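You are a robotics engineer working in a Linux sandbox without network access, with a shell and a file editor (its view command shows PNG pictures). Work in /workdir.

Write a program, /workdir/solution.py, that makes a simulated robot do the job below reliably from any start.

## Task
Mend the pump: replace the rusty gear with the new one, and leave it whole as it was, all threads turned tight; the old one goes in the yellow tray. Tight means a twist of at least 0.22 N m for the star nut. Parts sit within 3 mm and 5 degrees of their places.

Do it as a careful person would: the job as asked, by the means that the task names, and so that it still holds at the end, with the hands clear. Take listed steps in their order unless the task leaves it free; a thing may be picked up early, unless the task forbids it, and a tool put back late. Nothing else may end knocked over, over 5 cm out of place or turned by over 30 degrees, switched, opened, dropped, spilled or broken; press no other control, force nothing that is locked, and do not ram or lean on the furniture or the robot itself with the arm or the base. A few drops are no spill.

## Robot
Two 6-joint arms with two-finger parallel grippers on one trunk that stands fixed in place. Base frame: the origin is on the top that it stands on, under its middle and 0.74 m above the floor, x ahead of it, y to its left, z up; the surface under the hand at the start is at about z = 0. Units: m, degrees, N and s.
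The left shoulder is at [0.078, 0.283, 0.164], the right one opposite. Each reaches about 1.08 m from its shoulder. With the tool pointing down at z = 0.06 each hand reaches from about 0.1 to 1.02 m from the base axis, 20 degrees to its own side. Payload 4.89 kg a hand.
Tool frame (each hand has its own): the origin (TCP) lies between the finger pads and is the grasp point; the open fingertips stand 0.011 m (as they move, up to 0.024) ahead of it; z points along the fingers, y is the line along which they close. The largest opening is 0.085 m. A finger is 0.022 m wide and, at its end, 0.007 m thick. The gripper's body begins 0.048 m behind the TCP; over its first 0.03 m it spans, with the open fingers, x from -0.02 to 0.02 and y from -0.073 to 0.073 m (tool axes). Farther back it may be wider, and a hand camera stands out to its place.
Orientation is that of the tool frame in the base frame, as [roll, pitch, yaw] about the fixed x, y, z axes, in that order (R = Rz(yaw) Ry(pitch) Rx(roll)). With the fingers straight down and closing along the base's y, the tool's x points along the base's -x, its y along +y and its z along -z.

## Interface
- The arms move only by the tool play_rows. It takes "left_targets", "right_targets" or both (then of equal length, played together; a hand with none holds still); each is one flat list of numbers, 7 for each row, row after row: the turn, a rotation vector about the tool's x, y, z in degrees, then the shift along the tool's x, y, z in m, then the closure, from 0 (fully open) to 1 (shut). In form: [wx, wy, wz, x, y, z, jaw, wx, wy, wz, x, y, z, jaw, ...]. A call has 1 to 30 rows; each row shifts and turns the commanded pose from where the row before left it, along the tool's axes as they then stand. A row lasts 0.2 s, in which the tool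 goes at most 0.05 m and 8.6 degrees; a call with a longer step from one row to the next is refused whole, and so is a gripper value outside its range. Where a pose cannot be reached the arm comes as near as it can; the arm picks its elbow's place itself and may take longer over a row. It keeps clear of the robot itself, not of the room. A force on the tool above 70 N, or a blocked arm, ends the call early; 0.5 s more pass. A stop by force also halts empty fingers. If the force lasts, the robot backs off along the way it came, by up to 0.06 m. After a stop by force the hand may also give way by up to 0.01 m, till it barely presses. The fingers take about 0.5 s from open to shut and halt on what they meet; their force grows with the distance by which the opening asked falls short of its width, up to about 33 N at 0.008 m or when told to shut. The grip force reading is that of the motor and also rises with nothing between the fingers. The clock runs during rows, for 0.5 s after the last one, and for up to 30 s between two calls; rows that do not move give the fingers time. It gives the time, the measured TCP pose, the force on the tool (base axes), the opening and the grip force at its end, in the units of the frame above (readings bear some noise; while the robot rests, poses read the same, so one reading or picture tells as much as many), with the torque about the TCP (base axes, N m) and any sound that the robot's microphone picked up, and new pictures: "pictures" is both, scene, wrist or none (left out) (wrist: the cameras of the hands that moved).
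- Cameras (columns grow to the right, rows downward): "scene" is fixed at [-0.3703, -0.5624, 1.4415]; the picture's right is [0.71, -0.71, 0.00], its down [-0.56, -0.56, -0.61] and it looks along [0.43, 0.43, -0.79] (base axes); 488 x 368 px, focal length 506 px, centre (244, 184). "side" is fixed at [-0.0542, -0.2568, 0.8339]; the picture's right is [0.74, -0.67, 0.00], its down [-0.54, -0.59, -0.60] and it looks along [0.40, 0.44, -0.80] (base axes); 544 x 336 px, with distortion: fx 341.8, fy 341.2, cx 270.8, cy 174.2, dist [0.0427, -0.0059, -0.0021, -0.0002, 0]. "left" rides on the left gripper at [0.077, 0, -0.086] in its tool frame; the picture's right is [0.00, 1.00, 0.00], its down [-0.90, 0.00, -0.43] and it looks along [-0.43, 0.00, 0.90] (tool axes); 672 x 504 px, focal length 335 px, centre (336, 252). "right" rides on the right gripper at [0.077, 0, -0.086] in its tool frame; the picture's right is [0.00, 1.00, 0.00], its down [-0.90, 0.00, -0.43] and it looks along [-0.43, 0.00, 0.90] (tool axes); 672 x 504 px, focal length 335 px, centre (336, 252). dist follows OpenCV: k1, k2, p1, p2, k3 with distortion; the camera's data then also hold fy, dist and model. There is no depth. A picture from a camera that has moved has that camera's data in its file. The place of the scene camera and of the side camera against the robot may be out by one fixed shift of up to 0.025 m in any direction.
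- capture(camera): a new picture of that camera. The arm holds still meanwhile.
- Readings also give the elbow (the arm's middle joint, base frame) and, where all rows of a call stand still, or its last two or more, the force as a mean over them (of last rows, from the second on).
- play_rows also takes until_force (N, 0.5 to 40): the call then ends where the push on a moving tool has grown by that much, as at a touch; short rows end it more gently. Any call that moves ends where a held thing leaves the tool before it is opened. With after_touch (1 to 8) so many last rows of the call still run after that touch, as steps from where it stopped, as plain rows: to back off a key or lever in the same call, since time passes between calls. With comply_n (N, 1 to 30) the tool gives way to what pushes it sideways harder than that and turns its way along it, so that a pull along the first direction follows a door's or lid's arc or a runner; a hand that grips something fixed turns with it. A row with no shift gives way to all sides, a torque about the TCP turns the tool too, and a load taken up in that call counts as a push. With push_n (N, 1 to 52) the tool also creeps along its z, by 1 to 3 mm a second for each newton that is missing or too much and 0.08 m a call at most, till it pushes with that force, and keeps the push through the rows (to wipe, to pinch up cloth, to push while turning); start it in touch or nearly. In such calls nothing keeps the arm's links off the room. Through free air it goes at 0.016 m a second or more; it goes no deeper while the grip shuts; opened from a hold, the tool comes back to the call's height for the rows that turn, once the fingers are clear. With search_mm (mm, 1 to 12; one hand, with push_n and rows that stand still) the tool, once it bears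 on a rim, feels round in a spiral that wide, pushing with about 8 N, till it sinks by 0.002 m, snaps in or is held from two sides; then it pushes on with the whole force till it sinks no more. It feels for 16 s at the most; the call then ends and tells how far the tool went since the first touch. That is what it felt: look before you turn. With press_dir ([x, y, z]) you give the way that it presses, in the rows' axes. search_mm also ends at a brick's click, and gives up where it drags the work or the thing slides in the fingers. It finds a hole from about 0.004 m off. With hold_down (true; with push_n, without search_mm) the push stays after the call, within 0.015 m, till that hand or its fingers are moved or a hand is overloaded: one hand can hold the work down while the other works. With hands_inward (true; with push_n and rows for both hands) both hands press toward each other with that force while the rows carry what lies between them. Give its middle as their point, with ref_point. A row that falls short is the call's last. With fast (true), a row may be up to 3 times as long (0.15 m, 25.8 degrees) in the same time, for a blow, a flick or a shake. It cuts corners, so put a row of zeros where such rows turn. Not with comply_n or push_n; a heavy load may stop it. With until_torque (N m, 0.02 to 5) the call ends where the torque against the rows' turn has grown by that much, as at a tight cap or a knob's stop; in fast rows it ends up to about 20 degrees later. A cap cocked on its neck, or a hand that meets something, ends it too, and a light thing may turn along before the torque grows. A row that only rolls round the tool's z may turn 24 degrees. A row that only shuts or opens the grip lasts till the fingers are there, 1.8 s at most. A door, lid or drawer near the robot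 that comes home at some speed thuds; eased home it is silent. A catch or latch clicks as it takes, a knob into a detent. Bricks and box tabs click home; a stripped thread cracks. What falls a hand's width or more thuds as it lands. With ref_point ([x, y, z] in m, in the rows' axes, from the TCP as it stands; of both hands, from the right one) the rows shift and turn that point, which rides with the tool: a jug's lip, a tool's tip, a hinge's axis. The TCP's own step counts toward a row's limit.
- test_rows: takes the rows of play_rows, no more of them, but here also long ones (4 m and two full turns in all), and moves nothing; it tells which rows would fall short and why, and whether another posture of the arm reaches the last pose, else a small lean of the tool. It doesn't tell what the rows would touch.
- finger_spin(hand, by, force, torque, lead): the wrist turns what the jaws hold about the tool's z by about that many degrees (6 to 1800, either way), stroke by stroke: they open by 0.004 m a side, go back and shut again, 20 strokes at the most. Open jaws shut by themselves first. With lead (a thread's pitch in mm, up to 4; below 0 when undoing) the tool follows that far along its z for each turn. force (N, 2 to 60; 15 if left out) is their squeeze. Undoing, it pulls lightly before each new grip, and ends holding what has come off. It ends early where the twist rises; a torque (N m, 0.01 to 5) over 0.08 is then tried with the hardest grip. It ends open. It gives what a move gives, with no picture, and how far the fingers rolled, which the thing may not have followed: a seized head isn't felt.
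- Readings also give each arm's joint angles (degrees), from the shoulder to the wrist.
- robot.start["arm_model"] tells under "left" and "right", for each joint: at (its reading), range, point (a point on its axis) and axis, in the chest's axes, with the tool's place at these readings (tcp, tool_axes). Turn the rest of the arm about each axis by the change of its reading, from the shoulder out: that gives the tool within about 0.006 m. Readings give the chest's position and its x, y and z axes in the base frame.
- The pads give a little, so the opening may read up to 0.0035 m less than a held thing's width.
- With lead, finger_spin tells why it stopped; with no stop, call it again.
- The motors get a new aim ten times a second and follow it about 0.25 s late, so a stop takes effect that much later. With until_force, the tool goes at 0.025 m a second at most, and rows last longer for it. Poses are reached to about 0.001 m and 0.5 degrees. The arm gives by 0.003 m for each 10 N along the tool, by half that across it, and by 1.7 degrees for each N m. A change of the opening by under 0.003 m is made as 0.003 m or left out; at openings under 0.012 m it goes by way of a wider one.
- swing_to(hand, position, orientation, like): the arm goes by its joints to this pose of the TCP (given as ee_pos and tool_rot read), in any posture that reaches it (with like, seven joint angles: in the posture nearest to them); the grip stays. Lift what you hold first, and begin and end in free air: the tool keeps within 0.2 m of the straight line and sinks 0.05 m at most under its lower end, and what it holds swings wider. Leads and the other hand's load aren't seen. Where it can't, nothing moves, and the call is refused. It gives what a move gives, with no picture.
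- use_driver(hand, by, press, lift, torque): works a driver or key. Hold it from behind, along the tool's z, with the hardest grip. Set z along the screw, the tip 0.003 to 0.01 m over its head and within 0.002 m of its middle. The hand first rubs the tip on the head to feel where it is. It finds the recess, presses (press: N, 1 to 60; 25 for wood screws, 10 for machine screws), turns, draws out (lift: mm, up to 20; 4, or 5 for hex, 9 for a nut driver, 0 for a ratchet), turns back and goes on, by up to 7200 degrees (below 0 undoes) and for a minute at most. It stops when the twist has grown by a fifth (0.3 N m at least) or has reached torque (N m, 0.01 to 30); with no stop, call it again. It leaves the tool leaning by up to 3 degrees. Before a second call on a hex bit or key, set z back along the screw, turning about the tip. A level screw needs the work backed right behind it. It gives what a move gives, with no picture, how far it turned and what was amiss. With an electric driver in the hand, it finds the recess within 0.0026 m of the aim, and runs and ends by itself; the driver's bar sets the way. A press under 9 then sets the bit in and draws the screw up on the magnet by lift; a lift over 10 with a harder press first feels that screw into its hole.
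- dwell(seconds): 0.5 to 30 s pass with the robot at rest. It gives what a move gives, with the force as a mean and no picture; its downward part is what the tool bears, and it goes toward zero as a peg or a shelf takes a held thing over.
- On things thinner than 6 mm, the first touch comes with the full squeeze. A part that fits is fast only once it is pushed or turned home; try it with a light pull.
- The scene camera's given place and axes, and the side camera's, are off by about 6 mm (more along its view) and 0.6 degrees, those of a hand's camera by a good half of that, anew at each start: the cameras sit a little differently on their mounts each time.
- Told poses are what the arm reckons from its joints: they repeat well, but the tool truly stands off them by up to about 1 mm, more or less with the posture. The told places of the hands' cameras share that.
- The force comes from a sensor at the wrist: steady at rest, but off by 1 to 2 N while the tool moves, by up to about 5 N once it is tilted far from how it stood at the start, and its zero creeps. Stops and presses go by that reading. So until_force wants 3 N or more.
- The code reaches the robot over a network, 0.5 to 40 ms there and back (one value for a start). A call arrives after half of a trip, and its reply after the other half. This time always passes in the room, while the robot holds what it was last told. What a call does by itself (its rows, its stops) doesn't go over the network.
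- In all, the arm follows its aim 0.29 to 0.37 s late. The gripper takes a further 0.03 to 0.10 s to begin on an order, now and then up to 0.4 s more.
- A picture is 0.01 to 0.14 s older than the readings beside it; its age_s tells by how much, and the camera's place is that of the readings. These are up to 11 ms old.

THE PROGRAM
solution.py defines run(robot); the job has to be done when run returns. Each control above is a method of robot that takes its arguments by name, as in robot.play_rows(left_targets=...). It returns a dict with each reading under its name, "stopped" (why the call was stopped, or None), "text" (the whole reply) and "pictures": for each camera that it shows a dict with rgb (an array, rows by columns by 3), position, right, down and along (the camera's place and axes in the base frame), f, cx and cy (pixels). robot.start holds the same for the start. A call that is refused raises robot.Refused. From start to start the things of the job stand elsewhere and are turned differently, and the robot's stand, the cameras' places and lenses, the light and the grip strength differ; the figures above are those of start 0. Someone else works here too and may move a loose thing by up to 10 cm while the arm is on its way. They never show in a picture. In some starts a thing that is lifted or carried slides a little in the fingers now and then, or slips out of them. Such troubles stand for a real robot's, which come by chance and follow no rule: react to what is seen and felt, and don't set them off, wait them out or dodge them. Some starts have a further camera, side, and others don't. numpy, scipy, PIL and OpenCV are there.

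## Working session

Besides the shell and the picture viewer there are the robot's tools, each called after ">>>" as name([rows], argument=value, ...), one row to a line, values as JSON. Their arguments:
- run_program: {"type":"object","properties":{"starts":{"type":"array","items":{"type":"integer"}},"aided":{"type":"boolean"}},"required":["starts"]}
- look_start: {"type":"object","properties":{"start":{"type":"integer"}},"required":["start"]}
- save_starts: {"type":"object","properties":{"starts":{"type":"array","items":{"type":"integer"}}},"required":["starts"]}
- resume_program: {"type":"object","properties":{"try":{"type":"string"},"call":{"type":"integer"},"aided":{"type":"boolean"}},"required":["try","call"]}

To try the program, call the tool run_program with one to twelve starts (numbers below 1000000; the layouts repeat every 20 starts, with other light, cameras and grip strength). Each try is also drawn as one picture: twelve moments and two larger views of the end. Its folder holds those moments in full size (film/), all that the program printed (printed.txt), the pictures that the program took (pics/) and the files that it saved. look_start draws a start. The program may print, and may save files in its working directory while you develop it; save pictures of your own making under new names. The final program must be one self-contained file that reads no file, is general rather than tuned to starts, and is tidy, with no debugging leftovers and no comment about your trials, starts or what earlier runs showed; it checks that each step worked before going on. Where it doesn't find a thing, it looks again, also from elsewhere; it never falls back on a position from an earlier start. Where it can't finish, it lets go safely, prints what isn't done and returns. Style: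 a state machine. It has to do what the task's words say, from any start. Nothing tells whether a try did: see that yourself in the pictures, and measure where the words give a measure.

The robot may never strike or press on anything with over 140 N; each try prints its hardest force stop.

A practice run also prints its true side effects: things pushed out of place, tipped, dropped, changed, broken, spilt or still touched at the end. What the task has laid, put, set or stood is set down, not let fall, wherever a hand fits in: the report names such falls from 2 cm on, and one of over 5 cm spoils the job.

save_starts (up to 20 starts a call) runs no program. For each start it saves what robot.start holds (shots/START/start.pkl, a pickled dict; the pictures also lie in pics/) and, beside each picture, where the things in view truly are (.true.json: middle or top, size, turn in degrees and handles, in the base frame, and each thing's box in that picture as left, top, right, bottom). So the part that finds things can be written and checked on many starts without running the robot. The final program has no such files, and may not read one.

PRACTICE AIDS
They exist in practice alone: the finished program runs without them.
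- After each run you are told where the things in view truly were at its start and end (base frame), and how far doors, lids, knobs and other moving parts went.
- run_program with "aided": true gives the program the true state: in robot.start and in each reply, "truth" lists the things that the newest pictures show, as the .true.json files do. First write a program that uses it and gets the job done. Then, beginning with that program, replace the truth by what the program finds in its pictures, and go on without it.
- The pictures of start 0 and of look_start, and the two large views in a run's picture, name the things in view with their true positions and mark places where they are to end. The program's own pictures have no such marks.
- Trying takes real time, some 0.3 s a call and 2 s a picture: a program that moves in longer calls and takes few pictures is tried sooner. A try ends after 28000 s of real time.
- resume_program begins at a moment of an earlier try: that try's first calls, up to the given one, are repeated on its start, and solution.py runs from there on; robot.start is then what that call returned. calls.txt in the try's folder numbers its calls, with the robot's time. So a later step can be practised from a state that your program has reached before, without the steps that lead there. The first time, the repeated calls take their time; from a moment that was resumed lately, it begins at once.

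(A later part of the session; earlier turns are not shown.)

```bash
cd /workdir; cat src/c_vision.py src/d_room.py
```

```text
# --------------------------------------------------------------------------------------- vision

CAMERA_TILT = 25.5
CAMERA_MOUNT = shift(0.077, 0, -0.0863) @ turn('y', -CAMERA_TILT) @ turn('z', 90)


def fingertip(width):
    """How far the fingertips stand ahead of the TCP at an opening."""
    return float(np.interp(width, [0, 0.017, 0.038, 0.06, 0.0853], [0.0239, 0.024, 0.0225, 0.0186, 0.0105]))


def finger_links(width):
    """One finger as convex links, each between two sections (half depth, inner y, outer y, z)."""
    y, z = width / 2, fingertip(width)
    sections = [(0.011, y, y + 0.0075, z), (0.0115, y, y + 0.0105, z - 0.02), (0.014, y, y + 0.017, z - 0.036),
                (0.02, y - 0.002, y + 0.033, z - 0.043), (0.02, min(y, 0.03), max(y + 0.034, 0.066), -0.05)]
    return [np.array([(side * x, edge, z) for x, *edges, z in pair for side in (-1, 1) for edge in edges])
            for pair in zip(sections, sections[1:])]


def sample(image, uv, blend=cv2.INTER_LINEAR):
    """The image's values at any array of pixel positions."""
    flat = uv.reshape(-1, 2).astype(np.float32)
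    padded = np.vstack([flat, np.zeros((-len(flat) % 1024, 2), np.float32)]).reshape(-1, 1024, 2)
    if not len(padded):
        return np.zeros(uv.shape[:-1] + image.shape[2:], image.dtype)
    values = cv2.remap(image, padded, None, blend).reshape(-1, *image.shape[2:])
    return values[:len(flat)].reshape(uv.shape[:-1] + image.shape[2:])


class Camera:
    """What is learnt about the hand camera: how it sits on the tool and how it sees the bench."""

    def __init__(self):
        self.mount = CAMERA_MOUNT
        self.bench_hue = None


class View:
    """One picture of the hand camera, with the tool's pose and opening at that moment."""

    def __init__(self, picture, tool, width, camera):
        self.rgb, self.focal = picture['rgb'], picture['f']
        self.centre = np.array([picture['cx'], picture['cy']]) - 0.5
        self.tool, self.width, self.camera = tool, width, camera

    @property
    def eye(self):
        return self.tool @ self.camera.mount

    def pixels(self, points):
        """Pixel positions of points given in the camera's frame."""
        return points[..., :2] / np.maximum(points[..., 2:], 1e-3) * self.focal + self.centre

    def project(self, points):
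        return self.pixels(apply(invert(self.eye), points))

    def paint(self, mask, points, value):
        """Fill the convex outline of points given in the camera's frame."""
        outline = cv2.convexHull(np.clip(self.pixels(points), -5000, 5000).astype(np.int32))
        cv2.fillConvexPoly(mask, outline, value)

    @cached_property
    def framed(self):
        mask = np.zeros(self.rgb.shape[:2], np.uint8)
        mask[4:-34, 4:-4] = 1
        return mask

    @cached_property
    def clear(self):
        """Mask of the pixels that the fingers leave free."""
        mask = self.framed.copy()
        for link, side in itertools.product(finger_links(self.width), (1, -1)):
            self.paint(mask, apply(invert(self.camera.mount), link * (1, side, 1)), 0)
        return cv2.erode(mask, np.ones((9, 9), np.uint8))

    def shows(self, points):
        """Which points, given in the camera's frame, are in the picture and not behind a finger."""
        uv = self.pixels(points)
        between = np.abs(apply(self.camera.mount, points)[..., 1]) < self.width / 2 + 0.0015
        return np.where(between, sample(self.framed, uv, cv2.INTER_NEAREST),
                        sample(self.clear, uv, cv2.INTER_NEAREST)) > 0

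    @cached_property
    def smooth(self):
        return cv2.GaussianBlur(self.rgb.astype(np.float32), (0, 0), 0.7)

    @cached_property
    def tone(self):
        """Red and blue against green, and brightness, on a log scale on which the bench is zero."""
        log = np.log(cv2.GaussianBlur(self.rgb.astype(np.float32), (0, 0), 1.2) + 8)
        tone = np.dstack([log[..., 0] - log[..., 1], log[..., 2] - log[..., 1], log.mean(2)])
        seen = tone[::4, ::4][self.clear[::4, ::4] > 0]
        hue = self.camera.bench_hue
        if hue is None:
            counts, red, blue = np.histogram2d(seen[:, 0], seen[:, 1], np.arange(-1, 1, 0.02))
            i, j = np.unravel_index(ndimage.gaussian_filter(counts, 1.5).argmax(), counts.shape)
            hue = self.camera.bench_hue = np.array([red[i], blue[j]]) + 0.01
        bench = np.r_[hue, np.median(seen[:, 2])]
        for _ in range(3):
            near = np.linalg.norm(seen[:, :2] - bench[:2], axis=1) < 0.08
            if near.mean() > 0.05:
                bench = np.median(seen[near], axis=0)
        return tone - bench.astype(np.float32)

    @cached_property
    def colours(self):
        red, blue, light = self.tone.transpose(2, 0, 1)
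        masks = {'any': np.ones(red.shape, bool),
                 'bench': (np.hypot(red, blue) < 0.1) & (light > -1.1),
                 'grey': (blue > 0.08) & (blue < 0.65) & (red > 0) & (red < 0.45) & (light > -0.75),
                 'dark': (blue > 0.08) & (red > 0) & (red < 0.5) & (light < -0.2),
                 'yellow': (blue < -0.15) & (red > 0.1) & (red < 0.75),
                 'red': (red > 0.55) & (blue > 0),
                 'rust': (red > 0.5) & (blue > -0.45) & (blue < 0.3)}
        return {name: mask.astype(np.uint8) for name, mask in masks.items()}

    @cached_property
    def _tensor(self):
        log = np.log(self.smooth + 30)
        dx, dy = (cv2.Sobel(log, cv2.CV_32F, *order) / 8 for order in ((1, 0), (0, 1)))
        return np.dstack([(dx * dx - dy * dy).sum(2), 2 * (dx * dy).sum(2), (dx * dx + dy * dy).sum(2)])

    def edge_field(self, blur):
        """Each pixel's edge as a vector of twice its angle, of a length that saturates at 1."""
        tensor = cv2.GaussianBlur(self._tensor, (0, 0), blur)
        return tensor[..., :2] / (tensor[..., 2:] + 0.03 ** 2)

    def normals(self, points, ways):
        """Pixel positions of edge points (camera's frame) and the edges' normals in the picture."""
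        uv = self.pixels(points)
        run = self.pixels(points + ways * 0.0005) - uv
        run /= np.linalg.norm(run, axis=-1, keepdims=True) + 1e-9
        return uv, run[..., ::-1] * (1, -1)

    def agreement(self, field, points, ways):
        """For each edge point, from -1 to 1, how well the picture has an edge that runs its way."""
        uv, normal = self.normals(points, ways)
        seen = sample(field, uv)
        x, y = normal[..., 0], normal[..., 1]
        return seen[..., 0] * (x * x - y * y) + seen[..., 1] * 2 * x * y

    def edges_of(self, shape, pose):
        """Indices of the edge points that show, for a pose in the camera's frame."""
        return np.flatnonzero(shape.visible(invert(pose)[:3, 3]) & self.shows(apply(pose, shape.points)))

    def nearest_edges(self, uv, normal, reach):
        """Offsets, along the normals, of the best edges within `reach` pixels, and where there is one."""
        offsets = np.arange(-reach - 1, reach + 1.01, 0.5)
        profile = sample(self.smooth, uv[:, None] + offsets[:, None] * normal[:, None], cv2.INTER_CUBIC)
        slope = np.linalg.norm(profile[:, 2:] - profile[:, :-2], axis=2)
        before, here, after = slope[:, :-2], slope[:, 1:-1], slope[:, 2:]
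        offsets = offsets[2:-2]
        peaks = (here >= before) & (here >= after) & (here > 3)
        best = (np.sqrt(here) * peaks * np.exp(-0.5 * (offsets / reach) ** 2 * 2)).argmax(1)
        a, b, c, found = (array[np.arange(len(best)), best] for array in (before, here, after, peaks))
        return offsets[best] + 0.25 * (a - c) / np.minimum(a - 2 * b + c, -1e-6), found, b


def fit(views, shape, place, sigma, reaches):
    """Least-squares fit of a shape's edges to pictures.

    place(x, view) is the shape's pose in the camera's frame; x starts at zero, and sigma is how far
    each of its entries is expected to stray.  The search for edges narrows through `reaches` (pixels).
    """
    sigma = np.array(sigma, float)
    x = np.zeros(len(sigma))
    for stage, reach in enumerate(reaches):
        if stage % 3 == 0:
            shown = [view.edges_of(shape, place(x * sigma, view)) for view in views]
        errors, slopes, weights = [], [], []
        for view, index in zip(views, shown):
            pose, points = place(x * sigma, view), shape.points[index]
            uv, normal = view.normals(apply(pose, points), shape.ways[index] @ pose[:3, :3].T)
            offset, found, strength = view.nearest_edges(uv, normal, reach)
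            moves = [view.pixels(apply(place((x + 0.01 * unit) * sigma, view), points)) - uv for unit in np.eye(len(x))]
            errors.append(offset[found])
            slopes.append((np.array(moves) * normal).sum(2).T[found] * 100)
            weights.append(strength[found] / (strength[found] + 6))
        errors, slopes, weights = map(np.concatenate, (errors, slopes, weights))
        step = np.zeros(len(x))
        for _ in range(5):
            weight = weights / (1 + ((errors - slopes @ step) / max(0.35, reach / 4)) ** 2)
            normal_matrix = slopes.T @ (slopes * weight[:, None]) + np.eye(len(x))
            step = np.linalg.solve(normal_matrix, slopes.T @ (weight * errors) - x)
        x += step
    return x * sigma


def likeness(view, shape, pose):
    """How well, up to 1, a picture shows a shape at a pose: by its edges, if its colours are there."""
    spots, pose = shape.spots_at(pose), invert(view.eye) @ pose
    index = view.edges_of(shape, pose)
    if len(index) < 0.4 * shape.visible(invert(pose)[:3, 3]).sum() or len(index) < 15:
        return 0.0
    points, ways = apply(pose, shape.points[index]), shape.ways[index] @ pose[:3, :3].T
    offset, found, _ = view.nearest_edges(*view.normals(points, ways), 2.5)
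    sharp = found * np.exp(-0.5 * (offset / 1.0) ** 2)
    edges = float(np.mean(sharp * np.clip(1.5 * view.agreement(view.edge_field(0.3), points, ways), 0, 1)))
    spots = [(apply(pose, spot), colour) for spot, colour in spots if colour != 'any']
    hits = [sample(view.colours[colour], view.pixels(spot), cv2.INTER_NEAREST)
            for spot, colour in spots if view.shows(spot)]
    return edges * min(1.0, float(np.mean(hits)) / 0.6) if hits else edges


SLIDING = [0.005, 0.005, 0.0003, 0.1, 0.1, 5]
TUMBLING = [0.005, 0.005, 0.005, 8, 8, 8]


def refine(views, shape, pose, sigma=SLIDING, reaches=(5, 3, 2, 2, 1.5, 1.5)):
    """The pose near a given one that fits best; sigma is along and about the base's axes."""
    middle = apply(pose, np.array([0, 0, shape.height / 2]))

    def moved(x):
        return shift(*middle) @ nudge(x) @ shift(*-middle) @ pose

    return moved(fit(views, shape, lambda x, view: invert(view.eye) @ moved(x), sigma, reaches))


def search(view, shape, rest, centre, radius, count=4):
    """The likeliest poses of a shape that lies like `rest`, at any yaw, within a radius of a place."""
    to_camera = invert(view.eye)
    (anchor, colour), *spots = shape.spots_at(rest)
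    anchor = apply(rest, anchor)
    pixel = max(view.eye[2, 3] - anchor[2], 0.1) / view.focal
    cell = max(1.6 * pixel, shape.radius / 28, 0.001)
    field = view.edge_field(0.65 * cell / pixel)
    span = np.arange(-radius, radius, cell)
    places = np.stack(np.broadcast_arrays(span[:, None] + centre[0], span + centre[1], anchor[2]), -1).reshape(-1, 3)
    seen = apply(to_camera, places)
    keep = view.shows(seen) & (sample(view.colours[colour], view.pixels(seen), cv2.INTER_NEAREST) > 0)
    places, seen = places[keep], seen[keep]
    period = shape.period if abs(rest[2, 2]) > 0.99 else 360
    tops = np.flatnonzero(shape.visible(apply(invert(rest), anchor + (0, 0, 0.4))))
    tops = tops[np.random.default_rng(0).permutation(len(tops))[:90]]
    hits = []
    for yaw in np.linspace(0, period, max(4, int(math.radians(period) * shape.radius / cell / 1.5)), endpoint=False):
        lying = turn('z', yaw) @ shift(*-anchor) @ rest
        rotated = frame(to_camera[:3, :3]) @ lying
        alive, misses = np.arange(len(places)), np.zeros(len(places))
        for spot, colour in spots:
            uv = view.pixels(seen[alive] + apply(rotated, spot))
            hidden = sample(view.clear, uv, cv2.INTER_NEAREST) == 0
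            misses[alive] += np.where(hidden, 0.5, 1 - sample(view.colours[colour], uv, cv2.INTER_NEAREST))
            alive = alive[misses[alive] <= 0.35 * (len(spots) + 1)]
        points, ways = apply(rotated, shape.points[tops]), shape.ways[tops] @ rotated[:3, :3].T
        for used, kept in ((24, 400), (90, 12)):
            score = view.agreement(field, seen[alive, None] + points[:used], ways[:used]).mean(1)
            best = np.argsort(-score)[:kept]
            alive, score = alive[best], score[best]
        hits += [(value, shift(*places[k]) @ lying) for k, value in zip(alive, score)]
    poses = []
    for _, pose in sorted(hits, key=lambda hit: -hit[0]):
        if len(poses) < count and all(apart(pose, other) > 0.4 * shape.radius for other in poses):
            poses.append(pose)
    return poses


def detect(view, shape, centre, radius, rest=np.eye(4)):
    """(likeness, pose) of all that looks like the shape in a picture, the best first."""
    poses = [refine([view], shape, pose, reaches=(5, 3, 2, 1.5)) for pose in search(view, shape, rest, centre, radius)]
    return sorted(((likeness(view, shape, pose), pose) for pose in poses), key=lambda hit: -hit[0])


def detect_tumbled(views, shape, centre, radius, bench):
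    """Like detect, for a part at any tilt and height: the last picture shows where, the others how far off."""
    fields, eye, starts = [view.edge_field(1.5) for view in views], views[-1].eye[:3, 3], []
    for tumble, height in itertools.product(shape.tumbles, (0.005, 0.04, 0.075)):
        for pose in search(views[-1], shape, shape.lay(tumble, bench + height), centre, radius, count=3):
            ray = pose[:3, 3] - eye
            slides = np.outer(np.arange(-0.02, 0.021, 0.002), ray / ray[2])
            scores = np.zeros(len(slides))
            for view, field in zip(views, fields):
                seen, index = invert(view.eye), view.edges_of(shape, invert(view.eye) @ pose)
                if len(index) > 15:
                    points = apply(seen, apply(pose, shape.points[index]) + slides[:, None])
                    scores += view.agreement(field, points, shape.ways[index] @ (seen @ pose)[:3, :3].T).mean(1)
            starts.append((scores.max(), shift(*slides[scores.argmax()]) @ pose))
    poses = [refine(views, shape, start, TUMBLING, (5, 4, 3, 2, 1.5, 1.5))
             for _, start in sorted(starts, key=lambda hit: -hit[0])[:14]]
    hits = [(np.mean(sorted(likeness(view, shape, pose) for view in views)[-2:]), pose) for pose in poses
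            if shape.lowest(pose) > bench - 0.004]
    return sorted(hits, key=lambda hit: -hit[0])


def calibrate(views, pump):
    """Fit the pump's pose and the camera's seat on the tool together; returns the pump's pose."""
    camera = views[0].camera
    mount = camera.mount

    def place(x, view):
        return invert(view.tool @ mount @ nudge(x[6:])) @ pump @ nudge(x[:6])

    sigma = [0.008, 0.008, 0.001, 0.05, 0.05, 2] + [0.004, 0.004, 0.008] + [0.3] * 3
    x = fit(views, WHOLE_PUMP, place, sigma, (14, 10, 7, 5, 3, 2, 2, 1.5, 1.5))
    camera.mount = mount @ nudge(x[6:])
    return pump @ nudge(x[:6])


def pose_in_hand(view, shape, held):
    """(likeness, pose in the tool's frame) of a part between the fingers that last sat at `held`.

    Flat pads let a part slide along the tool's x and z and pivot about y, and a round one turn.
    """
    to_camera = invert(view.camera.mount)
    pivot = shift(z=fingertip(view.width) - 0.008)

    def slid(pose, step):
        return pivot @ nudge(step) @ invert(pivot) @ pose

    def settle(start, sigma, reaches):
        pose = slid(start, fit([view], shape, lambda x, _: to_camera @ slid(start, x), sigma, reaches))
        return likeness(view, shape, view.tool @ pose), pose

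    firm = settle(held, [0.002, 0.0005, 0.00005, 0.05, 0.05, 2], (3, 2, 1.5))
    if firm[0] > 0.55 and np.linalg.norm(firm[1][:3, 3] - held[:3, 3]) < 0.0004:
        return firm
    loose = [0.005, 0.0005, 0.005, 0.5, 8, 3]
    best = settle(held, loose, (6, 4, 3, 2, 1.5, 1.5))
    if best[0] < 0.7:
        index = view.edges_of(shape, to_camera @ held)[::2]
        slides = np.array(list(itertools.product(np.arange(-0.018, 0.019, 0.0015), [0],
                                                 np.arange(-0.006, 0.016, 0.0015))))
        field, starts = view.edge_field(3.0), []
        for tilt in range(-36, 37, 3):
            tilted = slid(held, [0, 0, 0, 0, tilt, 0])
            points = apply(to_camera, apply(tilted, shape.points[index]) + slides[:, None])
            score = view.agreement(field, points, shape.ways[index] @ (to_camera @ tilted)[:3, :3].T).mean(1)
            starts.append((score.max(), shift(*slides[score.argmax()]) @ tilted))
        starts = [start for _, start in sorted(starts, key=lambda hit: -hit[0])[:4]]
        best = max([best] + [settle(start, loose, (6, 4, 3, 2, 1.5, 1.5)) for start in starts], key=lambda hit: hit[0])
    return best


# ----------------------------------------------------------------------------------------- room

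class Room:
    """Distances from everything fixed or unknown on the bench.

    Space is free where a camera's ray passed through it to the bare bench or to a known thing.
    """
    CELL, CORNER, SIZE, TALL = 0.005, np.array([-0.25, -0.6, 0.0]), np.array([200, 240, 90]), 0.3
    TRUNK = [((-0.1, 0.052), (-0.032, 0.032), (0.1, 0.17)), ((-0.25, 0.02), (-0.025, 0.025), (0.1, 0.45))]

    def __init__(self, views, things):
        x, y, z = (self.CORNER[k] + self.CELL * np.arange(self.SIZE[k]) for k in range(3))
        heights = np.full(self.SIZE[:2], self.TALL)
        for view in views:
            bare = cv2.morphologyEx(view.colours['bench'], cv2.MORPH_OPEN, np.ones((5, 5), np.uint8))
            known = np.zeros_like(bare)
            for thing in things:
                view.paint(known, apply(invert(view.eye) @ thing.pose, thing.shape.skin), 1)
            bare |= cv2.dilate(known, np.ones((9, 9), np.uint8))
            bare = cv2.morphologyEx(bare, cv2.MORPH_CLOSE, np.ones((5, 5), np.uint8)) & view.clear
            for height in np.arange(0, min(self.TALL, view.eye[2, 3] - 0.08), 0.01):
                cells = np.stack(np.broadcast_arrays(x[:, None], y, height), -1)
                free = sample(bare, view.project(cells), cv2.INTER_NEAREST) > 0
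                heights[free] = np.minimum(heights[free], height)
        self.heights = ndimage.median_filter(heights, 3)
        solid = z < self.heights[..., None] - 1e-6
        for box in self.TRUNK:
            solid[np.ix_(*((axis >= low) & (axis <= high) for axis, (low, high) in zip((x, y, z), box)))] = True
        self.field = (ndimage.distance_transform_edt(~solid) - ndimage.distance_transform_edt(solid)) * self.CELL

    def distance(self, points):
        index = np.clip(np.round((points - self.CORNER) / self.CELL), 0, self.SIZE - 1).astype(int)
        return self.field[index[..., 0], index[..., 1], index[..., 2]] - self.CELL / 2


def hand_points(width):
    """Points on the fingers, the gripper's body and the camera, in the tool's frame."""
    points = []
    for link in finger_links(width):
        for section in np.linspace(link[:4], link[4:], 3):
            outline = np.vstack([section, (section[:2] + section[2:]) / 2])
            points += [outline, outline * (1, -1, 1)]
    points.append(list(itertools.product((-0.02, 0.02), np.linspace(-0.073, 0.073, 11), (-0.05, -0.08))))
    points.append(list(itertools.product((0.05, 0.075, 0.1), (-0.025, 0, 0.025), (-0.075, -0.11))))
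    points += [np.c_[circle(0.045, corners=12), np.full(12, z)] for z in (-0.09, -0.13, -0.17)]
    return np.vstack(points)
```

```bash
cd /workdir; cat src/e_arm.py src/f_plan.py
```

```text
# ------------------------------------------------------------------------------------------ arm

OPEN = 0.085
SHUT = 0.0


class Slipped(Exception):
    """The held part has left the fingers."""


class Setback(Exception):
    """A step did not work this time."""


class Arm:
    """Moves one arm by poses in the base frame.

    Rows count from the commanded pose, which is never told; it is tracked here, and the noisy
    poses that the arm reaches in free air are filtered into it.
    """
    LANDING = np.diag([0.00035 ** 2] * 3 + [0.0025 ** 2] * 3)
    SIDEWAYS, WRIST_RADIUS, WRIST = 0.133, 0.055, np.array([0, 0, -0.242])

    def __init__(self, robot, side):
        self.robot, self.side, self.reply = robot, side, robot.start
        self.base = np.array(robot.start['arm_model'][side]['point'][0][:2])
        self.opening = OPEN
        self.holding = None
        self.trust_reading()

    def read(self, name):
        return np.array(self.reply[f'{self.side}_{name}'], float)

    @property
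    def pose(self):
        return frame(Rotation.from_euler('xyz', self.read('tool_rot'), degrees=True).as_matrix(), self.read('ee_pos'))

    @property
    def width(self):
        return float(self.read('gripper_width'))

    @property
    def torque(self):
        return float(self.read('moment')[2])

    def trust_reading(self):
        self.aim, self.doubt = self.pose, self.LANDING.copy()

    def bearing(self, pose):
        """The direction in which the arm stretches out for a pose; the wrist rolls 175 either way of it."""
        x, y = apply(pose, self.WRIST)[:2] - self.base
        sideways = math.asin(min(1.0, self.SIDEWAYS / math.hypot(x, y)))
        return math.degrees(math.atan2(y, x) - (sideways if self.side == 'right' else -sideways))

    def heading(self, pose):
        """The tool's yaw, counted so that it is within the wrist's range."""
        return self.bearing(pose) + wrap(yaw_of(pose @ DOWN) - self.bearing(pose))

    def wrist_points(self, pose):
        """Points in the joints that stand out from the tool's axis, behind the hand."""
        aside = turn('z', self.bearing(pose))[:3, 1]
        back = np.cross(aside, pose[:3, 2])
        return apply(pose, self.WRIST) + 0.1 * back / np.linalg.norm(back) - np.outer((0, 0.07, 0.14), aside)

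    def line(self, start, end, step, swivel=8.0):
        """Poses along the straight way from start (left out) to end."""
        first, last = self.heading(start), self.heading(end)
        upright = turn('z', -first)[:3, :3] @ start[:3, :3]
        lean = rotation_vector(turn('z', -last)[:3, :3] @ end[:3, :3] @ upright.T)
        way = end[:3, 3] - start[:3, 3]
        count = max(1, math.ceil(np.linalg.norm(way) / step),
                    math.ceil(math.hypot(last - first, np.linalg.norm(lean)) / swivel))
        return [level(*(start[:3, 3] + t * way), first + t * (last - first)) @ nudge(np.r_[0, 0, 0, t * lean])
                @ frame(upright) for t in np.arange(1, count + 1) / count]

    def trace(self, waypoints, step, swivel=8.0):
        return [pose for start, end in zip([self.aim] + waypoints, waypoints)
                for pose in self.line(start, end, step, swivel)]

    @staticmethod
    def row(step, opening):
        return [*rotation_vector(step[:3, :3]), *step[:3, 3], min(1.0, max(0.0, 1 - opening / 0.086))]

    def rows(self, poses, opening):
        return [self.row(invert(a) @ b, opening) for a, b in zip([self.aim] + poses, poses)]

    def rest(self, opening, count=1):
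        return [self.row(np.eye(4), opening)] * count

    def roll(self, yaw, rise, opening, per_row=24):
        """Rows that turn a downward tool about its axis while it rises."""
        count = max(1, math.ceil(abs(yaw) / per_row))
        return [self.row(level(0, 0, -rise / count, -yaw / count), opening)] * count

    def targets(self, rows):
        return {f'{self.side}_targets': [float(value) for row in rows for value in row]}

    def first_out_of_reach(self, waypoints, opening):
        """Index of the first waypoint that the arm would fall short of, or None."""
        legs = [self.line(a, b, 1.0, 80) for a, b in zip([self.aim] + waypoints, waypoints)]
        owners = [k for k, leg in enumerate(legs) for _ in leg]
        text = self.robot.test_rows(**self.targets(self.rows(sum(legs, []), opening)))['text']
        short = re.search(r'fall short: row (\d+)', text)
        return owners[int(short.group(1)) - 1] if short else None

    def play(self, rows, free=False, **guards):
        """Play rows; True if a guard stopped them.  `free` says that the tool ends touching nothing."""
        for first in range(0, len(rows), 30):
            batch, start = rows[first:first + 30], self.aim
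            self.reply = self.robot.play_rows(**self.targets(batch), **guards)
            self.opening = (1 - batch[-1][6]) * 0.086
            for row in batch:
                self.aim = self.aim @ nudge(np.r_[row[3:6], row[:3]])
            way = self.aim[:3, 3] - start[:3, 3]
            spread = np.eye(6)
            spread[:3, 3:] = np.cross(way, np.eye(3))
            self.doubt = spread @ self.doubt @ spread.T + 0.02 * self.LANDING
            stopped = self.reply['stopped'] or ''
            if "row's line" in stopped:
                self.aim = shift(*(way * (way @ (self.pose - self.aim)[:3, 3]) / (way @ way))) @ self.aim
            elif stopped or 'push_n' in guards:
                self.trust_reading()
            elif free and first + 30 >= len(rows):
                stopped = self._land()
            if self.holding and ('left the tool' in stopped or self.width < self.holding - 0.006):
                self.holding = None
                raise Slipped
            if stopped and 'asked' not in stopped and 'left the tool' not in stopped:
                raise Setback(stopped)
            if stopped:
                return True
        return False

    def _land(self):
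        """Correct the aim by the pose reached in free air; says so if the arm fell short."""
        turned = np.radians(rotation_vector(self.pose[:3, :3] @ self.aim[:3, :3].T))
        error = np.r_[(self.pose - self.aim)[:3, 3], turned]
        if np.linalg.norm(error[:3]) > 0.003:
            self.trust_reading()
            return 'the arm fell short' if np.linalg.norm(error[:3]) > 0.008 else ''
        self.doubt[:3, :3] += np.diag(np.where(np.abs(error[:3]) > 0.0012, error[:3] ** 2, 0))
        gain = self.doubt @ np.linalg.inv(self.doubt + self.LANDING)
        change, self.doubt = gain @ error, self.doubt - gain @ self.doubt
        self.aim = frame(Rotation.from_rotvec(change[3:]).as_matrix() @ self.aim[:3, :3], self.aim[:3, 3] + change[:3])
        return ''

    def move(self, *waypoints, opening=None):
        """Go through free air."""
        opening = self.opening if opening is None else opening
        poses = self.trace(list(waypoints), 0.03 if self.holding else 0.045)
        self.play(self.rows(poses, opening) + self.rest(opening), free=True)

    def feel(self, target, force, step=0.0025):
        """Go slowly toward a pose; True if a touch of that force came first."""
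        return self.play(self.rows(self.trace([target], step), self.opening), free=True, until_force=force)

    def grip(self, opening):
        self.play(self.rest(opening))


# ------------------------------------------------------------------------------------- planning

class Thing:
    """Something of the job, and where it was last known to be; `sure` is the likeness that tells it."""

    def __init__(self, name, shape, place='bench', sure=0.5):
        self.name, self.shape, self.place, self.sure = name, shape, place, sure
        self.pose, self.tumbled = None, False

    def distance(self, points):
        return self.shape.distance(apply(invert(self.pose), points))

    def seen_at(self, pose):
        """Of the poses that look like the one seen, take that which has turned least."""
        turned = 0.0 if self.pose is None else yaw_of(invert(pose) @ self.pose)
        self.pose = pose @ turn('z', turned - wrap(turned, self.shape.period))


class Part(Thing):
    """A part that the hand moves.

    `seat` is its pose in the pump.  It is gripped across `width`, at any multiple of `flats` degrees,
    with the fingertips `grip` above its foot, but clear of the bench and, in the pump, of `floor`.
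    """

    def __init__(self, name, shape, place, seat, width, flats, grip, floor=0.0, sure=0.5):
        super().__init__(name, shape, place, sure)
        self.seat, self.width, self.flats, self.grip, self.floor = seat, width, flats, grip, floor
        self.held = None

    def grip_yaws(self):
        """The hand's yaws at which the fingers close level on the part."""
        step = 30 if tilt_of(self.pose) > 25 and self.flats < 180 else self.flats
        axes = [(self.pose @ turn('z', angle))[:3, 1] for angle in range(0, 360, step)]
        least = min(abs(z) for _, _, z in axes)
        return [math.degrees(math.atan2(-x, y)) for x, y, z in axes if abs(z) < least + 0.2]

    def tool_pose(self, yaw, tilt=0.0):
        """Where the hand grips the part: a slanting pad reaches past its axis and keeps its corner up."""
        tool = hand_pose(0, 0, 0, yaw, tilt)
        pitch = math.radians(pitch_of(invert(tool) @ self.pose))
        slant = abs(math.sin(pitch))
        aim = apply(self.pose, np.array([0, 0, self.grip + slant * (0.011 + 0.008 * math.cos(pitch))]))
        tips = shift(*aim) @ tool @ shift(z=0.008 * slant)
        floor = self.floor if self.place == 'pump' else self.shape.lowest(self.pose) + 0.0006
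        corner = tips[2, 3] - 0.011 * abs(math.sin(math.radians(tilt)))
        return shift(z=max(0.0, floor - corner)) @ tips @ shift(z=-fingertip(self.width))


def at_height(pose, z):
    return shift(z=z - pose[2, 3]) @ pose


def upright(tool, spot):
    """The tool's pose with the fingers straight down, over a spot."""
    return hand_pose(*spot[:2, 3], tool[2, 3], yaw_of(tool @ DOWN))


class Planner:
    """Finds ways for the hand and its load that keep clear of the room and of the things in it."""
    CRUISE, MARGIN, HANDY_YAW = 0.115, 0.015, 90

    def __init__(self, arm, things):
        self.arm, self.things, self.room = arm, things, Room([], [])
        self.posts = [(np.zeros(2), 0.12), (arm.base, 0.24), (arm.base * (1, -1), 0.24)]

    def outline(self, opening):
        """Points on the hand and on what it holds, in the tool's frame."""
        loads = [apply(thing.held, thing.shape.skin) for thing in self.things if thing.place == 'hand']
        return np.vstack([hand_points(max(opening, self.arm.holding or 0.0))] + loads)

    def clearance(self, poses, outline, ignore=()):
        points = np.vstack([apply(pose, outline) for pose in poses])
        wrist = np.vstack([self.arm.wrist_points(pose) for pose in poses])
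        gaps = [self.room.distance(points).min(), wrist[:, 2].min() - self.arm.WRIST_RADIUS]
        for post, _ in self.posts:  # the arm itself keeps its wrist off the robot's body
            wrist = wrist[np.linalg.norm(wrist[:, :2] - post, axis=1) > 0.18]
        gaps += list(self.room.distance(wrist) - self.arm.WRIST_RADIUS)
        for thing in self.things:
            if thing.place == 'bench' and thing.pose is not None and thing not in ignore:
                near = points[np.linalg.norm(points - thing.pose[:3, 3], axis=1) < thing.shape.radius + 0.1]
                gaps += [thing.distance(near).min()] if len(near) else []
        return float(min(gaps))

    def awkwardness(self, pose):
        return abs(self.arm.heading(pose) - self.HANDY_YAW) / 180

    def crampedness(self, places):
        """A cost for places near the trunk or the arms' bases, where the arm gets in its own way."""
        return sum(1.5 * np.maximum(0, room + 0.08 - np.linalg.norm(places[..., :2] - post, axis=-1))
                   for post, room in self.posts)

    def clear_of_posts(self, place):
        """The nearest place that an upright hand reaches beside the trunk and the bases."""
        for post, room in self.posts:
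            place = post + (place - post) * max(1.0, room / max(np.linalg.norm(place - post), 0.01))
        return place

    def leaning(self, pose, angle):
        """A pose tipped about its origin so that the wrist comes away from the nearest post."""
        away = min((pose[:2, 3] - post for post, _ in self.posts), key=np.linalg.norm)
        axis = np.array([-away[1], away[0], 0]) / np.linalg.norm(away)
        return frame(nudge(np.r_[0, 0, 0, angle * axis])[:3, :3] @ pose[:3, :3], pose[:3, 3])

    def cruising(self, pose, outline):
        """A pose raised, if need be, until the hand and its load pass over the pump."""
        return shift(z=max(0.0, self.CRUISE - apply(pose, outline)[:, 2].min())) @ pose

    def ways(self, start, goal):
        """Level ways between two poses, the plainest first."""
        lowest, highest = sorted((start[2, 3], goal[2, 3]))
        heights = [highest, highest + 0.07] + ([highest + 0.15] if highest < 0.25 else [lowest])
        for height in heights:
            yield [at_height(start, height), at_height(goal, height)]
        for height in heights:
            a, b = at_height(start, height), at_height(goal, height)
            middle = self.arm.line(a, b, 1.0, 360)[0] if apart(a, b) < 0.01 else frame(b[:3, :3], (a + b)[:3, 3] / 2)
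            detours = [shift(x, y) @ middle for x, y in ((0.08, 0), (0.08, -0.08), (0, -0.1), (0, 0.1), (-0.08, 0))]
            for via in [frame(a[:3, :3], b[:3, 3]), frame(b[:3, :3], a[:3, 3])] + detours:
                yield [a, via, b]

    def go(self, goal, opening=None, then=()):
        """Travel to a pose, if the arm reaches it and the poses that are to follow; tells whether it did."""
        opening = self.arm.opening if opening is None else opening
        outline = self.outline(opening)
        start, end = self.cruising(self.arm.aim, outline), self.cruising(goal, outline)
        if apart(start, end) < 0.01 and abs(self.arm.heading(start) - self.arm.heading(end)) < 10:
            ways, needed = [[]], -np.inf
        else:
            ways, needed = self.ways(start, end), min(self.MARGIN, self.clearance([start, end], outline) - 0.004)
        for way in ways:
            poses = [pose for a, b in zip(way, way[1:]) for pose in self.arm.line(a, b, 0.015)]
            if poses and self.clearance(poses, outline) < needed:
                continue
            short = self.arm.first_out_of_reach([*way, goal, *then], OPEN if self.arm.holding else opening)
            if short is None:
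                self.arm.move(*way, goal, opening=opening)
                return True
            if short >= len(way):
                break
        return False
```

```bash
cd /workdir; sed -n 1,330p src/g_job.py
```

```text
# ------------------------------------------------------------------------------------------ job

SURVEY = [hand_pose(x, y, 0.41, yaw, tilt) for x, y, yaw, tilt in
          [(0.44, -0.03, 90, 15), (0.24, -0.1, 90, 20), (0.2, 0.14, 90, 5), (0.42, 0.14, 90, 0),
           (0.3, 0.25, 180, 0), (0.2, 0.25, 90, 0), (0.3, -0.05, 0, 0), (0.3, -0.15, 180, 0), (0.45, -0.2, 90, 0)]]
LEFT_RETREAT = [hand_pose(x, y, 0.5, yaw) for x, y, yaw in [(0.4, 0.7, 45), (0.02, 0.92, 100), (-0.33, 0.75, 145)]]
BENCH_MIDDLE, BENCH_RADIUS = (0.25, 0.0), 0.45
DRIVE_SEAT = shift(-AXLE * MM, 0, 0.03)
SHAFT_TOP, STUD_TOP, TRAY_FLOOR = 0.096, 0.087, 0.004
LEAD, SPIN_OPENING = 0.00125 / 360, 0.06
SEATING_TORQUE, AIMED_TORQUE, LEAST_TORQUE = 0.08, 0.42, 0.3
TILTS = (-30, -15, 0, 20, 40, 58)
ATTEMPTS = 8


class Job:
    """The state machine: each state is a method that does its work, checks it and returns the next."""

    def __init__(self, robot):
        self.robot, self.arm, self.camera = robot, Arm(robot, 'right'), Camera()
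        self.pump, self.tray = Thing('pump', WHOLE_PUMP), Thing('tray', TRAY, sure=0.55)
        idler = shift(AXLE * MM, 0, 0.03)
        self.old_gear = Part('rusty gear', OLD_GEAR, 'pump', idler, 0.0181, 30, 0.023, sure=0.35)
        self.new_gear = Part('new gear', NEW_GEAR, 'bench', idler, 0.0181, 30, 0.023, sure=0.45)
        self.plate = Part('bearing plate', PLATE, 'pump', shift(z=0.05), 0.058, 180, -0.003)
        self.cover = Part('cover', COVER, 'pump', shift(z=0.06), 0.058, 180, 0.003, sure=0.6)
        self.nuts = [Part('front star nut', NUT, 'pump', shift(STUD * MM, 0, 0.078), 0.0357, 60, 0.011),
                     Part('rear star nut', NUT, 'pump', shift(-STUD * MM, 0, 0.078), 0.0357, 60, 0.011, 0.0945)]
        self.parts = [*self.nuts, self.cover, self.plate, self.old_gear, self.new_gear]
        self.planner = Planner(self.arm, [self.pump, self.tray, *self.parts])
        self.steps = [*(('take off', part) for part in self.parts[:4]), ('discard', self.old_gear),
                      *(('fit', part) for part in (self.new_gear, self.plate, self.cover)),
                      *((task, nut) for nut in self.nuts for task in ('fit', 'tighten'))]
        self.views, self.sweep, self.setbacks = [], None, 0
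        self.restart = self.make_room

    @property
    def task(self):
        return self.steps[0][0]

    @property
    def part(self):
        return self.steps[0][1]

    @property
    def bench(self):
        return self.pump.pose[2, 3]

    def run(self):
        state = self.restart
        while state:
            try:
                state = state()
            except (Slipped, Setback, self.robot.Refused) as trouble:
                state = self.after(trouble, state)

    def after(self, trouble, state):
        if isinstance(trouble, Slipped):
            self.part.place, self.part.pose = 'bench', self.part.shape.lay(self.arm.pose @ self.part.held, self.bench)
            self.part.tumbled, trouble = True, f'the {self.part.name} slipped out of the fingers'
        elif self.steps and self.setbacks >= 1:
            self.part.tumbled = True
        print(f'{state.__name__}: {trouble}')
        return None if state == self.give_up else self.again(self.recover, 1)

    def again(self, state, cost=0.5):
        """Go back to a state, unless this step has used up its attempts."""
        self.setbacks += cost
        return state if self.setbacks < ATTEMPTS else self.give_up

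    # ---- seeing

    def look(self):
        return View(self.robot.capture(camera='right')['pictures']['right'], self.arm.pose, self.arm.width, self.camera)

    def shows_at(self, view, thing, pose):
        """Whether a thing shows at or very near a pose, which is then noted."""
        pose = refine([view], thing.shape, pose)
        if likeness(view, thing.shape, pose) < thing.sure:
            return False
        thing.seen_at(pose)
        return True

    def singled_out(self, thing, hits):
        """The poses among (likeness, pose) that are surely this thing's, not those of one that looks the same."""
        twins = [other.pose for other in self.parts if other is not thing and other.shape is thing.shape]
        if thing is self.new_gear:
            twins.append(self.pump.pose @ DRIVE_SEAT)
        return [pose for score, pose in hits if score > thing.sure and all(apart(pose, twin) > 0.015 for twin in twins)]

    def sight(self, view, thing, radius=0.13):
        """Whether a loose thing shows, upright or as it lay, within a radius; its pose is then noted."""
        if self.shows_at(view, thing, thing.pose):
            return True
        for height in {self.bench, thing.shape.lowest(thing.pose)}:
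            poses = self.singled_out(thing, detect(view, thing.shape, thing.pose[:2, 3], radius, shift(z=height)))
            if poses:
                thing.seen_at(min(poses, key=lambda pose: apart(pose, thing.pose)))
                return True
        return False

    def sight_tumbled(self, views, part, radius):
        """Whether a part shows, lying in any way, in the last picture and another; its pose is then noted."""
        poses = self.singled_out(part, detect_tumbled(views, part.shape, part.pose[:2, 3], radius, self.bench))
        if not poses:
            return False
        part.seen_at(poses[0])
        if tilt_of(part.pose) < 6 and part.shape.lowest(part.pose) < self.bench + 0.002:
            flat = refine(views, part.shape, level(*part.pose[:2, 3], self.bench, yaw_of(part.pose)))
            if likeness(views[-1], part.shape, flat) > likeness(views[-1], part.shape, part.pose) - 0.1:
                part.pose, part.tumbled = flat, False
        return True

    def notice_moves(self, view):
        """Look for the loose things in whose places the picture shows bare bench."""
        for thing in [self.tray, *self.parts]:
            if thing.place == 'bench':
                spots = apply(thing.pose, np.array([spot for spot, _ in thing.shape.spots_at(thing.pose)]))
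                if sample(view.colours['bench'] & view.clear, view.project(spots), cv2.INTER_NEAREST).mean() > 0.2:
                    self.sight(view, thing)

    def seek(self, thing):
        """Look for a loose thing from over its last place, then from ever farther off."""
        x, y = self.planner.clear_of_posts(thing.pose[:2, 3])
        near = [hand_pose(x, y, z, yaw) for z, yaw in ((0.17, 90), (0.2, 180), (0.2, 0), (0.27, 90), (0.25, -90))]
        outline, views = self.planner.outline(self.arm.opening), []
        for count, pose in enumerate(near + SURVEY):
            if self.planner.clearance([pose], outline) < 0.005 or not self.planner.go(pose):
                continue
            views.append(self.look())
            radius = 0.15 if count < len(near) else BENCH_RADIUS
            if thing in self.parts and apart(thing.pose, self.pump.pose @ thing.seat) < 0.05:
                if self.see_in_pump(views[-1], thing):
                    return
            if (len(views) > 1 and self.sight_tumbled(views[-3:], thing, radius) if thing.tumbled
                    else self.sight(views[-1], thing, radius)):
                return self.notice_moves(views[-1])
        thing.tumbled = thing in self.parts
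        raise Setback(f'the {thing.name} is not to be found')

    def see_in_pump(self, view, part):
        """Whether a part shows in its seat, or a nut on its stud; its turn and height are then noted."""
        seat = self.pump.pose @ part.seat
        heights = np.arange(0, 0.0081, 0.002) if part in self.nuts else [0.0]
        yaws = np.arange(0, part.shape.period, 10) if part.shape.period < 180 else [0.0]
        sigma = [0.0005, 0.0005, 0.001 if part in self.nuts else 0.0003, 0.1, 0.1, 5]
        poses = [refine([view], part.shape, seat @ level(0, 0, z, yaw), sigma, (4, 2, 1.5))
                 for z in heights for yaw in yaws]
        best = max(poses, key=lambda pose: likeness(view, part.shape, pose))
        if likeness(view, part.shape, best) < part.sure or apart(best, seat) > 0.003:
            return False
        part.place, part.tumbled = 'pump', False
        part.pose = level(*seat[:2, 3], max(best[2, 3], seat[2, 3]), yaw_of(best))
        return True

    def check_grip(self, view):
        """Measure how the part sits in the fingers; False if it does not show there."""
        score, held = pose_in_hand(view, self.part.shape, self.part.held)
        if score > self.part.sure:
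            self.part.held = held
        return score > self.part.sure

    # ---- handling

    def rise(self):
        """Draw the hand straight up from whatever it has been at."""
        target = self.planner.cruising(shift(z=0.005) @ self.arm.aim, self.planner.outline(self.arm.opening))
        self.arm.move(target)

    def let_go(self, place):
        part = self.part
        part.place, part.pose = place, self.arm.pose @ part.held
        self.arm.holding = None
        self.arm.grip(min(OPEN, self.arm.width + 0.018))
        self.rise()

    def height_of_load(self):
        return (self.arm.pose @ self.part.held)[2, 3]

    def free_spots(self):
        """Poses on the bench for the held part, the handiest first, as long as they leave room."""
        part, planner = self.part, self.planner
        span = np.arange(-0.36, 0.361, 0.015)
        places = np.array([(*(self.pump.pose[:2, 3] + offset), 0.0) for offset in itertools.product(span, span)])
        free = planner.room.distance(places)
        for thing in planner.things:
            if thing.place == 'bench':
                places, free = (array[thing.distance(places + (0, 0, 0.002)) > 0.04] for array in (places, free))
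        costs = (np.linalg.norm(places - self.pump.pose[:3, 3], axis=1) + 0.6 * np.maximum(0, 0.11 - free)
                 + planner.crampedness(places))
        options = sorted((cost + 0.0004 * abs(turned), *place[:2], turned) for cost, place, gap in zip(costs, places, free)
                         if gap > 0.04 for turned in (0, -45, 45, -90, 90))
        lying = hand_pose(0, 0, 0, planner.HANDY_YAW, np.clip(pitch_of(part.held), TILTS[0], TILTS[-1])) @ part.held
        lying = part.shape.lay(frame(lying[:3, :3]), self.bench)
        load, hand = apply(part.held, part.shape.skin), hand_points(part.width + 0.024)
        for margin in (0.032, 0.015):
            for _, x, y, turned in options:
                spot = level(x, y, 0, turned) @ lying
                tool = spot @ invert(part.held)
                if (planner.clearance([tool], load) > margin
                        and planner.clearance([tool, upright(tool, spot)], hand) > margin / 2):
                    yield spot

    def carry_over(self, spots, leeway=0.0):
        """Carry the held part over the first of these poses that is in reach; returns that pose.

        With leeway, an upright hand must also reach the places that far around it.
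        """
        refused = []
        for spot in spots:
            if any(apart(spot, other) < 0.02 and angle_between(spot, other) < 10 for other in refused):
                continue
            tool = spot @ invert(self.part.held)
            around = [shift(*offset) @ upright(tool, spot) for offset in circle(leeway, corners=6) if leeway]
            if self.planner.go(shift(z=0.06) @ tool, then=[tool, *around]):
                return spot
            refused.append(spot)
            if len(refused) > 60:
                break
        raise Setback(f'no place for the {self.part.name} is in reach')

    def set_down(self, spot):
        """Lower the held part until it stands, and let go."""
        part, tool = self.part, spot @ invert(self.part.held)
        if not self.arm.feel(shift(z=0.012) @ tool, 4, step=0.005):
            if not self.arm.feel(shift(z=-0.008) @ tool, 4, step=0.002):
                raise Setback(f'the {part.name} met nothing to stand on')
        if self.height_of_load() > spot[2, 3] + 0.01:
            raise Setback(f'something is in the way of the {part.name}')
        self.let_go('bench')
        part.pose = level(*part.pose[:2, 3], part.shape.lowest(spot), yaw_of(part.pose))
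        part.tumbled = tilt_of(spot) > 20

    def put_on_bench(self):
        for _ in range(3):
            spot = self.carry_over(self.free_spots(), 0.03)
            view = self.look()
            self.notice_moves(view)
            self.check_grip(view)
            if self.planner.clearance([spot @ invert(self.part.held)], self.planner.outline(SHUT)) > 0.008:
                return self.set_down(spot)
        raise Setback('the bench has no free place')

    def sweeps(self, nut_yaw, tool_pose):
        """Half turns of the wrist, as lists of poses by rising yaw, that begin square to a nut's lobes."""
        outline, options = hand_points(SPIN_OPENING), []
        bearing = self.arm.bearing(tool_pose(0))
        for low in bearing + wrap(nut_yaw + np.arange(0, 360, 60) - bearing):
            if -165 < low - bearing < -15:
                poses = [tool_pose(low + turned) for turned in range(0, 181, 30)]
                gap = self.planner.clearance(poses, outline, [self.pump])
                options.append((abs(low - 30) / 180 - 100 * min(gap, 0.02), low, poses))
        return [(low, poses) for _, low, poses in sorted(options, key=lambda option: option[0])]

    def regrip(self, yaw):
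        """Let go of the nut on its stud, roll to a yaw and grip it again."""
        arm, heading = self.arm, self.arm.heading(self.arm.aim)
        arm.play(arm.rest(SPIN_OPENING) + arm.rows([self.part.tool_pose(heading)], SPIN_OPENING)
                 + arm.roll(yaw - heading, 0, SPIN_OPENING), free=True)
        arm.play(arm.rows([self.part.tool_pose(yaw)], SPIN_OPENING) + arm.rest(SHUT))
        if not -0.003 < arm.width - self.part.width < 0.006:
            raise Setback(f'the {self.part.name} is not between the fingers')

    def wind_up(self):
        """Take a new grip for tightening, as far back as the lobes allow; returns the stroke to be had."""
        heading = self.arm.heading(self.arm.aim)
        heading += 60 * ((self.sweep + 181 - heading) // 60)
        self.regrip(heading)
        return heading - self.sweep

    def held_by_thread(self):
        """Pull lightly at the gripped nut; if it holds, ease off again."""
        arm, before = self.arm, self.arm.pose[2, 3]
        arm.play(arm.rows([at_height(arm.aim, before + 0.0035)], SHUT) + arm.rest(SHUT, 2))
        if arm.pose[2, 3] - before > 0.0017:
            return False
        arm.play(arm.rows([at_height(arm.aim, before)], SHUT))
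        return True

    def work_in(self, tool, twist):
        """Press the held part on lightly and feel round with it, so that it may drop home."""
        arm = self.arm
        tool, axis = at_height(tool, arm.aim[2, 3]), (tool @ self.part.held)[:3, 3]
        poses = [shift(*axis) @ level(size * 0.0016 * math.cos(k), size * 0.0016 * math.sin(k), 0,
                                      size * twist * math.sin(0.7 * k)) @ shift(*-axis) @ tool
                 for k, size in enumerate(np.r_[np.linspace(0.3, 1, 22), 0.5, 0])]
        arm.play(arm.rows(poses, SHUT) + arm.rest(SHUT, 2), push_n=6)

    # ---- states: getting to know the bench

    def make_room(self):
        left = Arm(self.robot, 'left')
        left.move(at_height(left.aim, 0.48), *LEFT_RETREAT)
        self.arm.move(at_height(self.arm.aim, 0.42))
        self.restart = self.survey
        return self.survey

    def survey(self):
        wanted = [self.pump, self.tray, self.new_gear]
        self.views, hits = [], {thing: [] for thing in wanted}
        for pose in SURVEY:
            if not self.planner.go(pose, OPEN):
                continue
            self.views.append(self.look())
            for thing in wanted:
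                hits[thing] += [pose for score, pose in detect(self.views[-1], thing.shape, BENCH_MIDDLE, BENCH_RADIUS)
                                if score > thing.sure]
            if len(self.views) >= 4 + self.setbacks and all(hits.values()):
                break
        for thing in wanted:
            if not hits[thing]:
                raise Setback(f'the {thing.name} is not to be found')
            thing.pose = max(hits[thing], key=lambda pose: sum(
                likeness(view, thing.shape, refine([view], thing.shape, pose)) ** 2 for view in self.views))
        self.planner.room = Room(self.views, wanted)
        return self.measure_pump

    def measure_pump(self):
        x, y = self.pump.pose[:2, 3]
        outline, close = hand_points(OPEN), []
        overhead = hand_pose(0, 0, 0, 90, CAMERA_TILT)
        overhead = shift(*((x, y, 0.298) - (overhead @ CAMERA_MOUNT)[:3, 3])) @ overhead
        for pose in [overhead] + [hand_pose(x, y, 0.18, yaw) for yaw in (210, 150, 30, 90, -30)]:
            for higher in (0.0, 0.04, 0.08):
                raised = shift(z=higher) @ pose
                if len(close) < 5 and self.planner.clearance([raised], outline) > 0 and self.planner.go(raised):
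                    close.append(self.look())
                    break
        if len(close) < 3:
```

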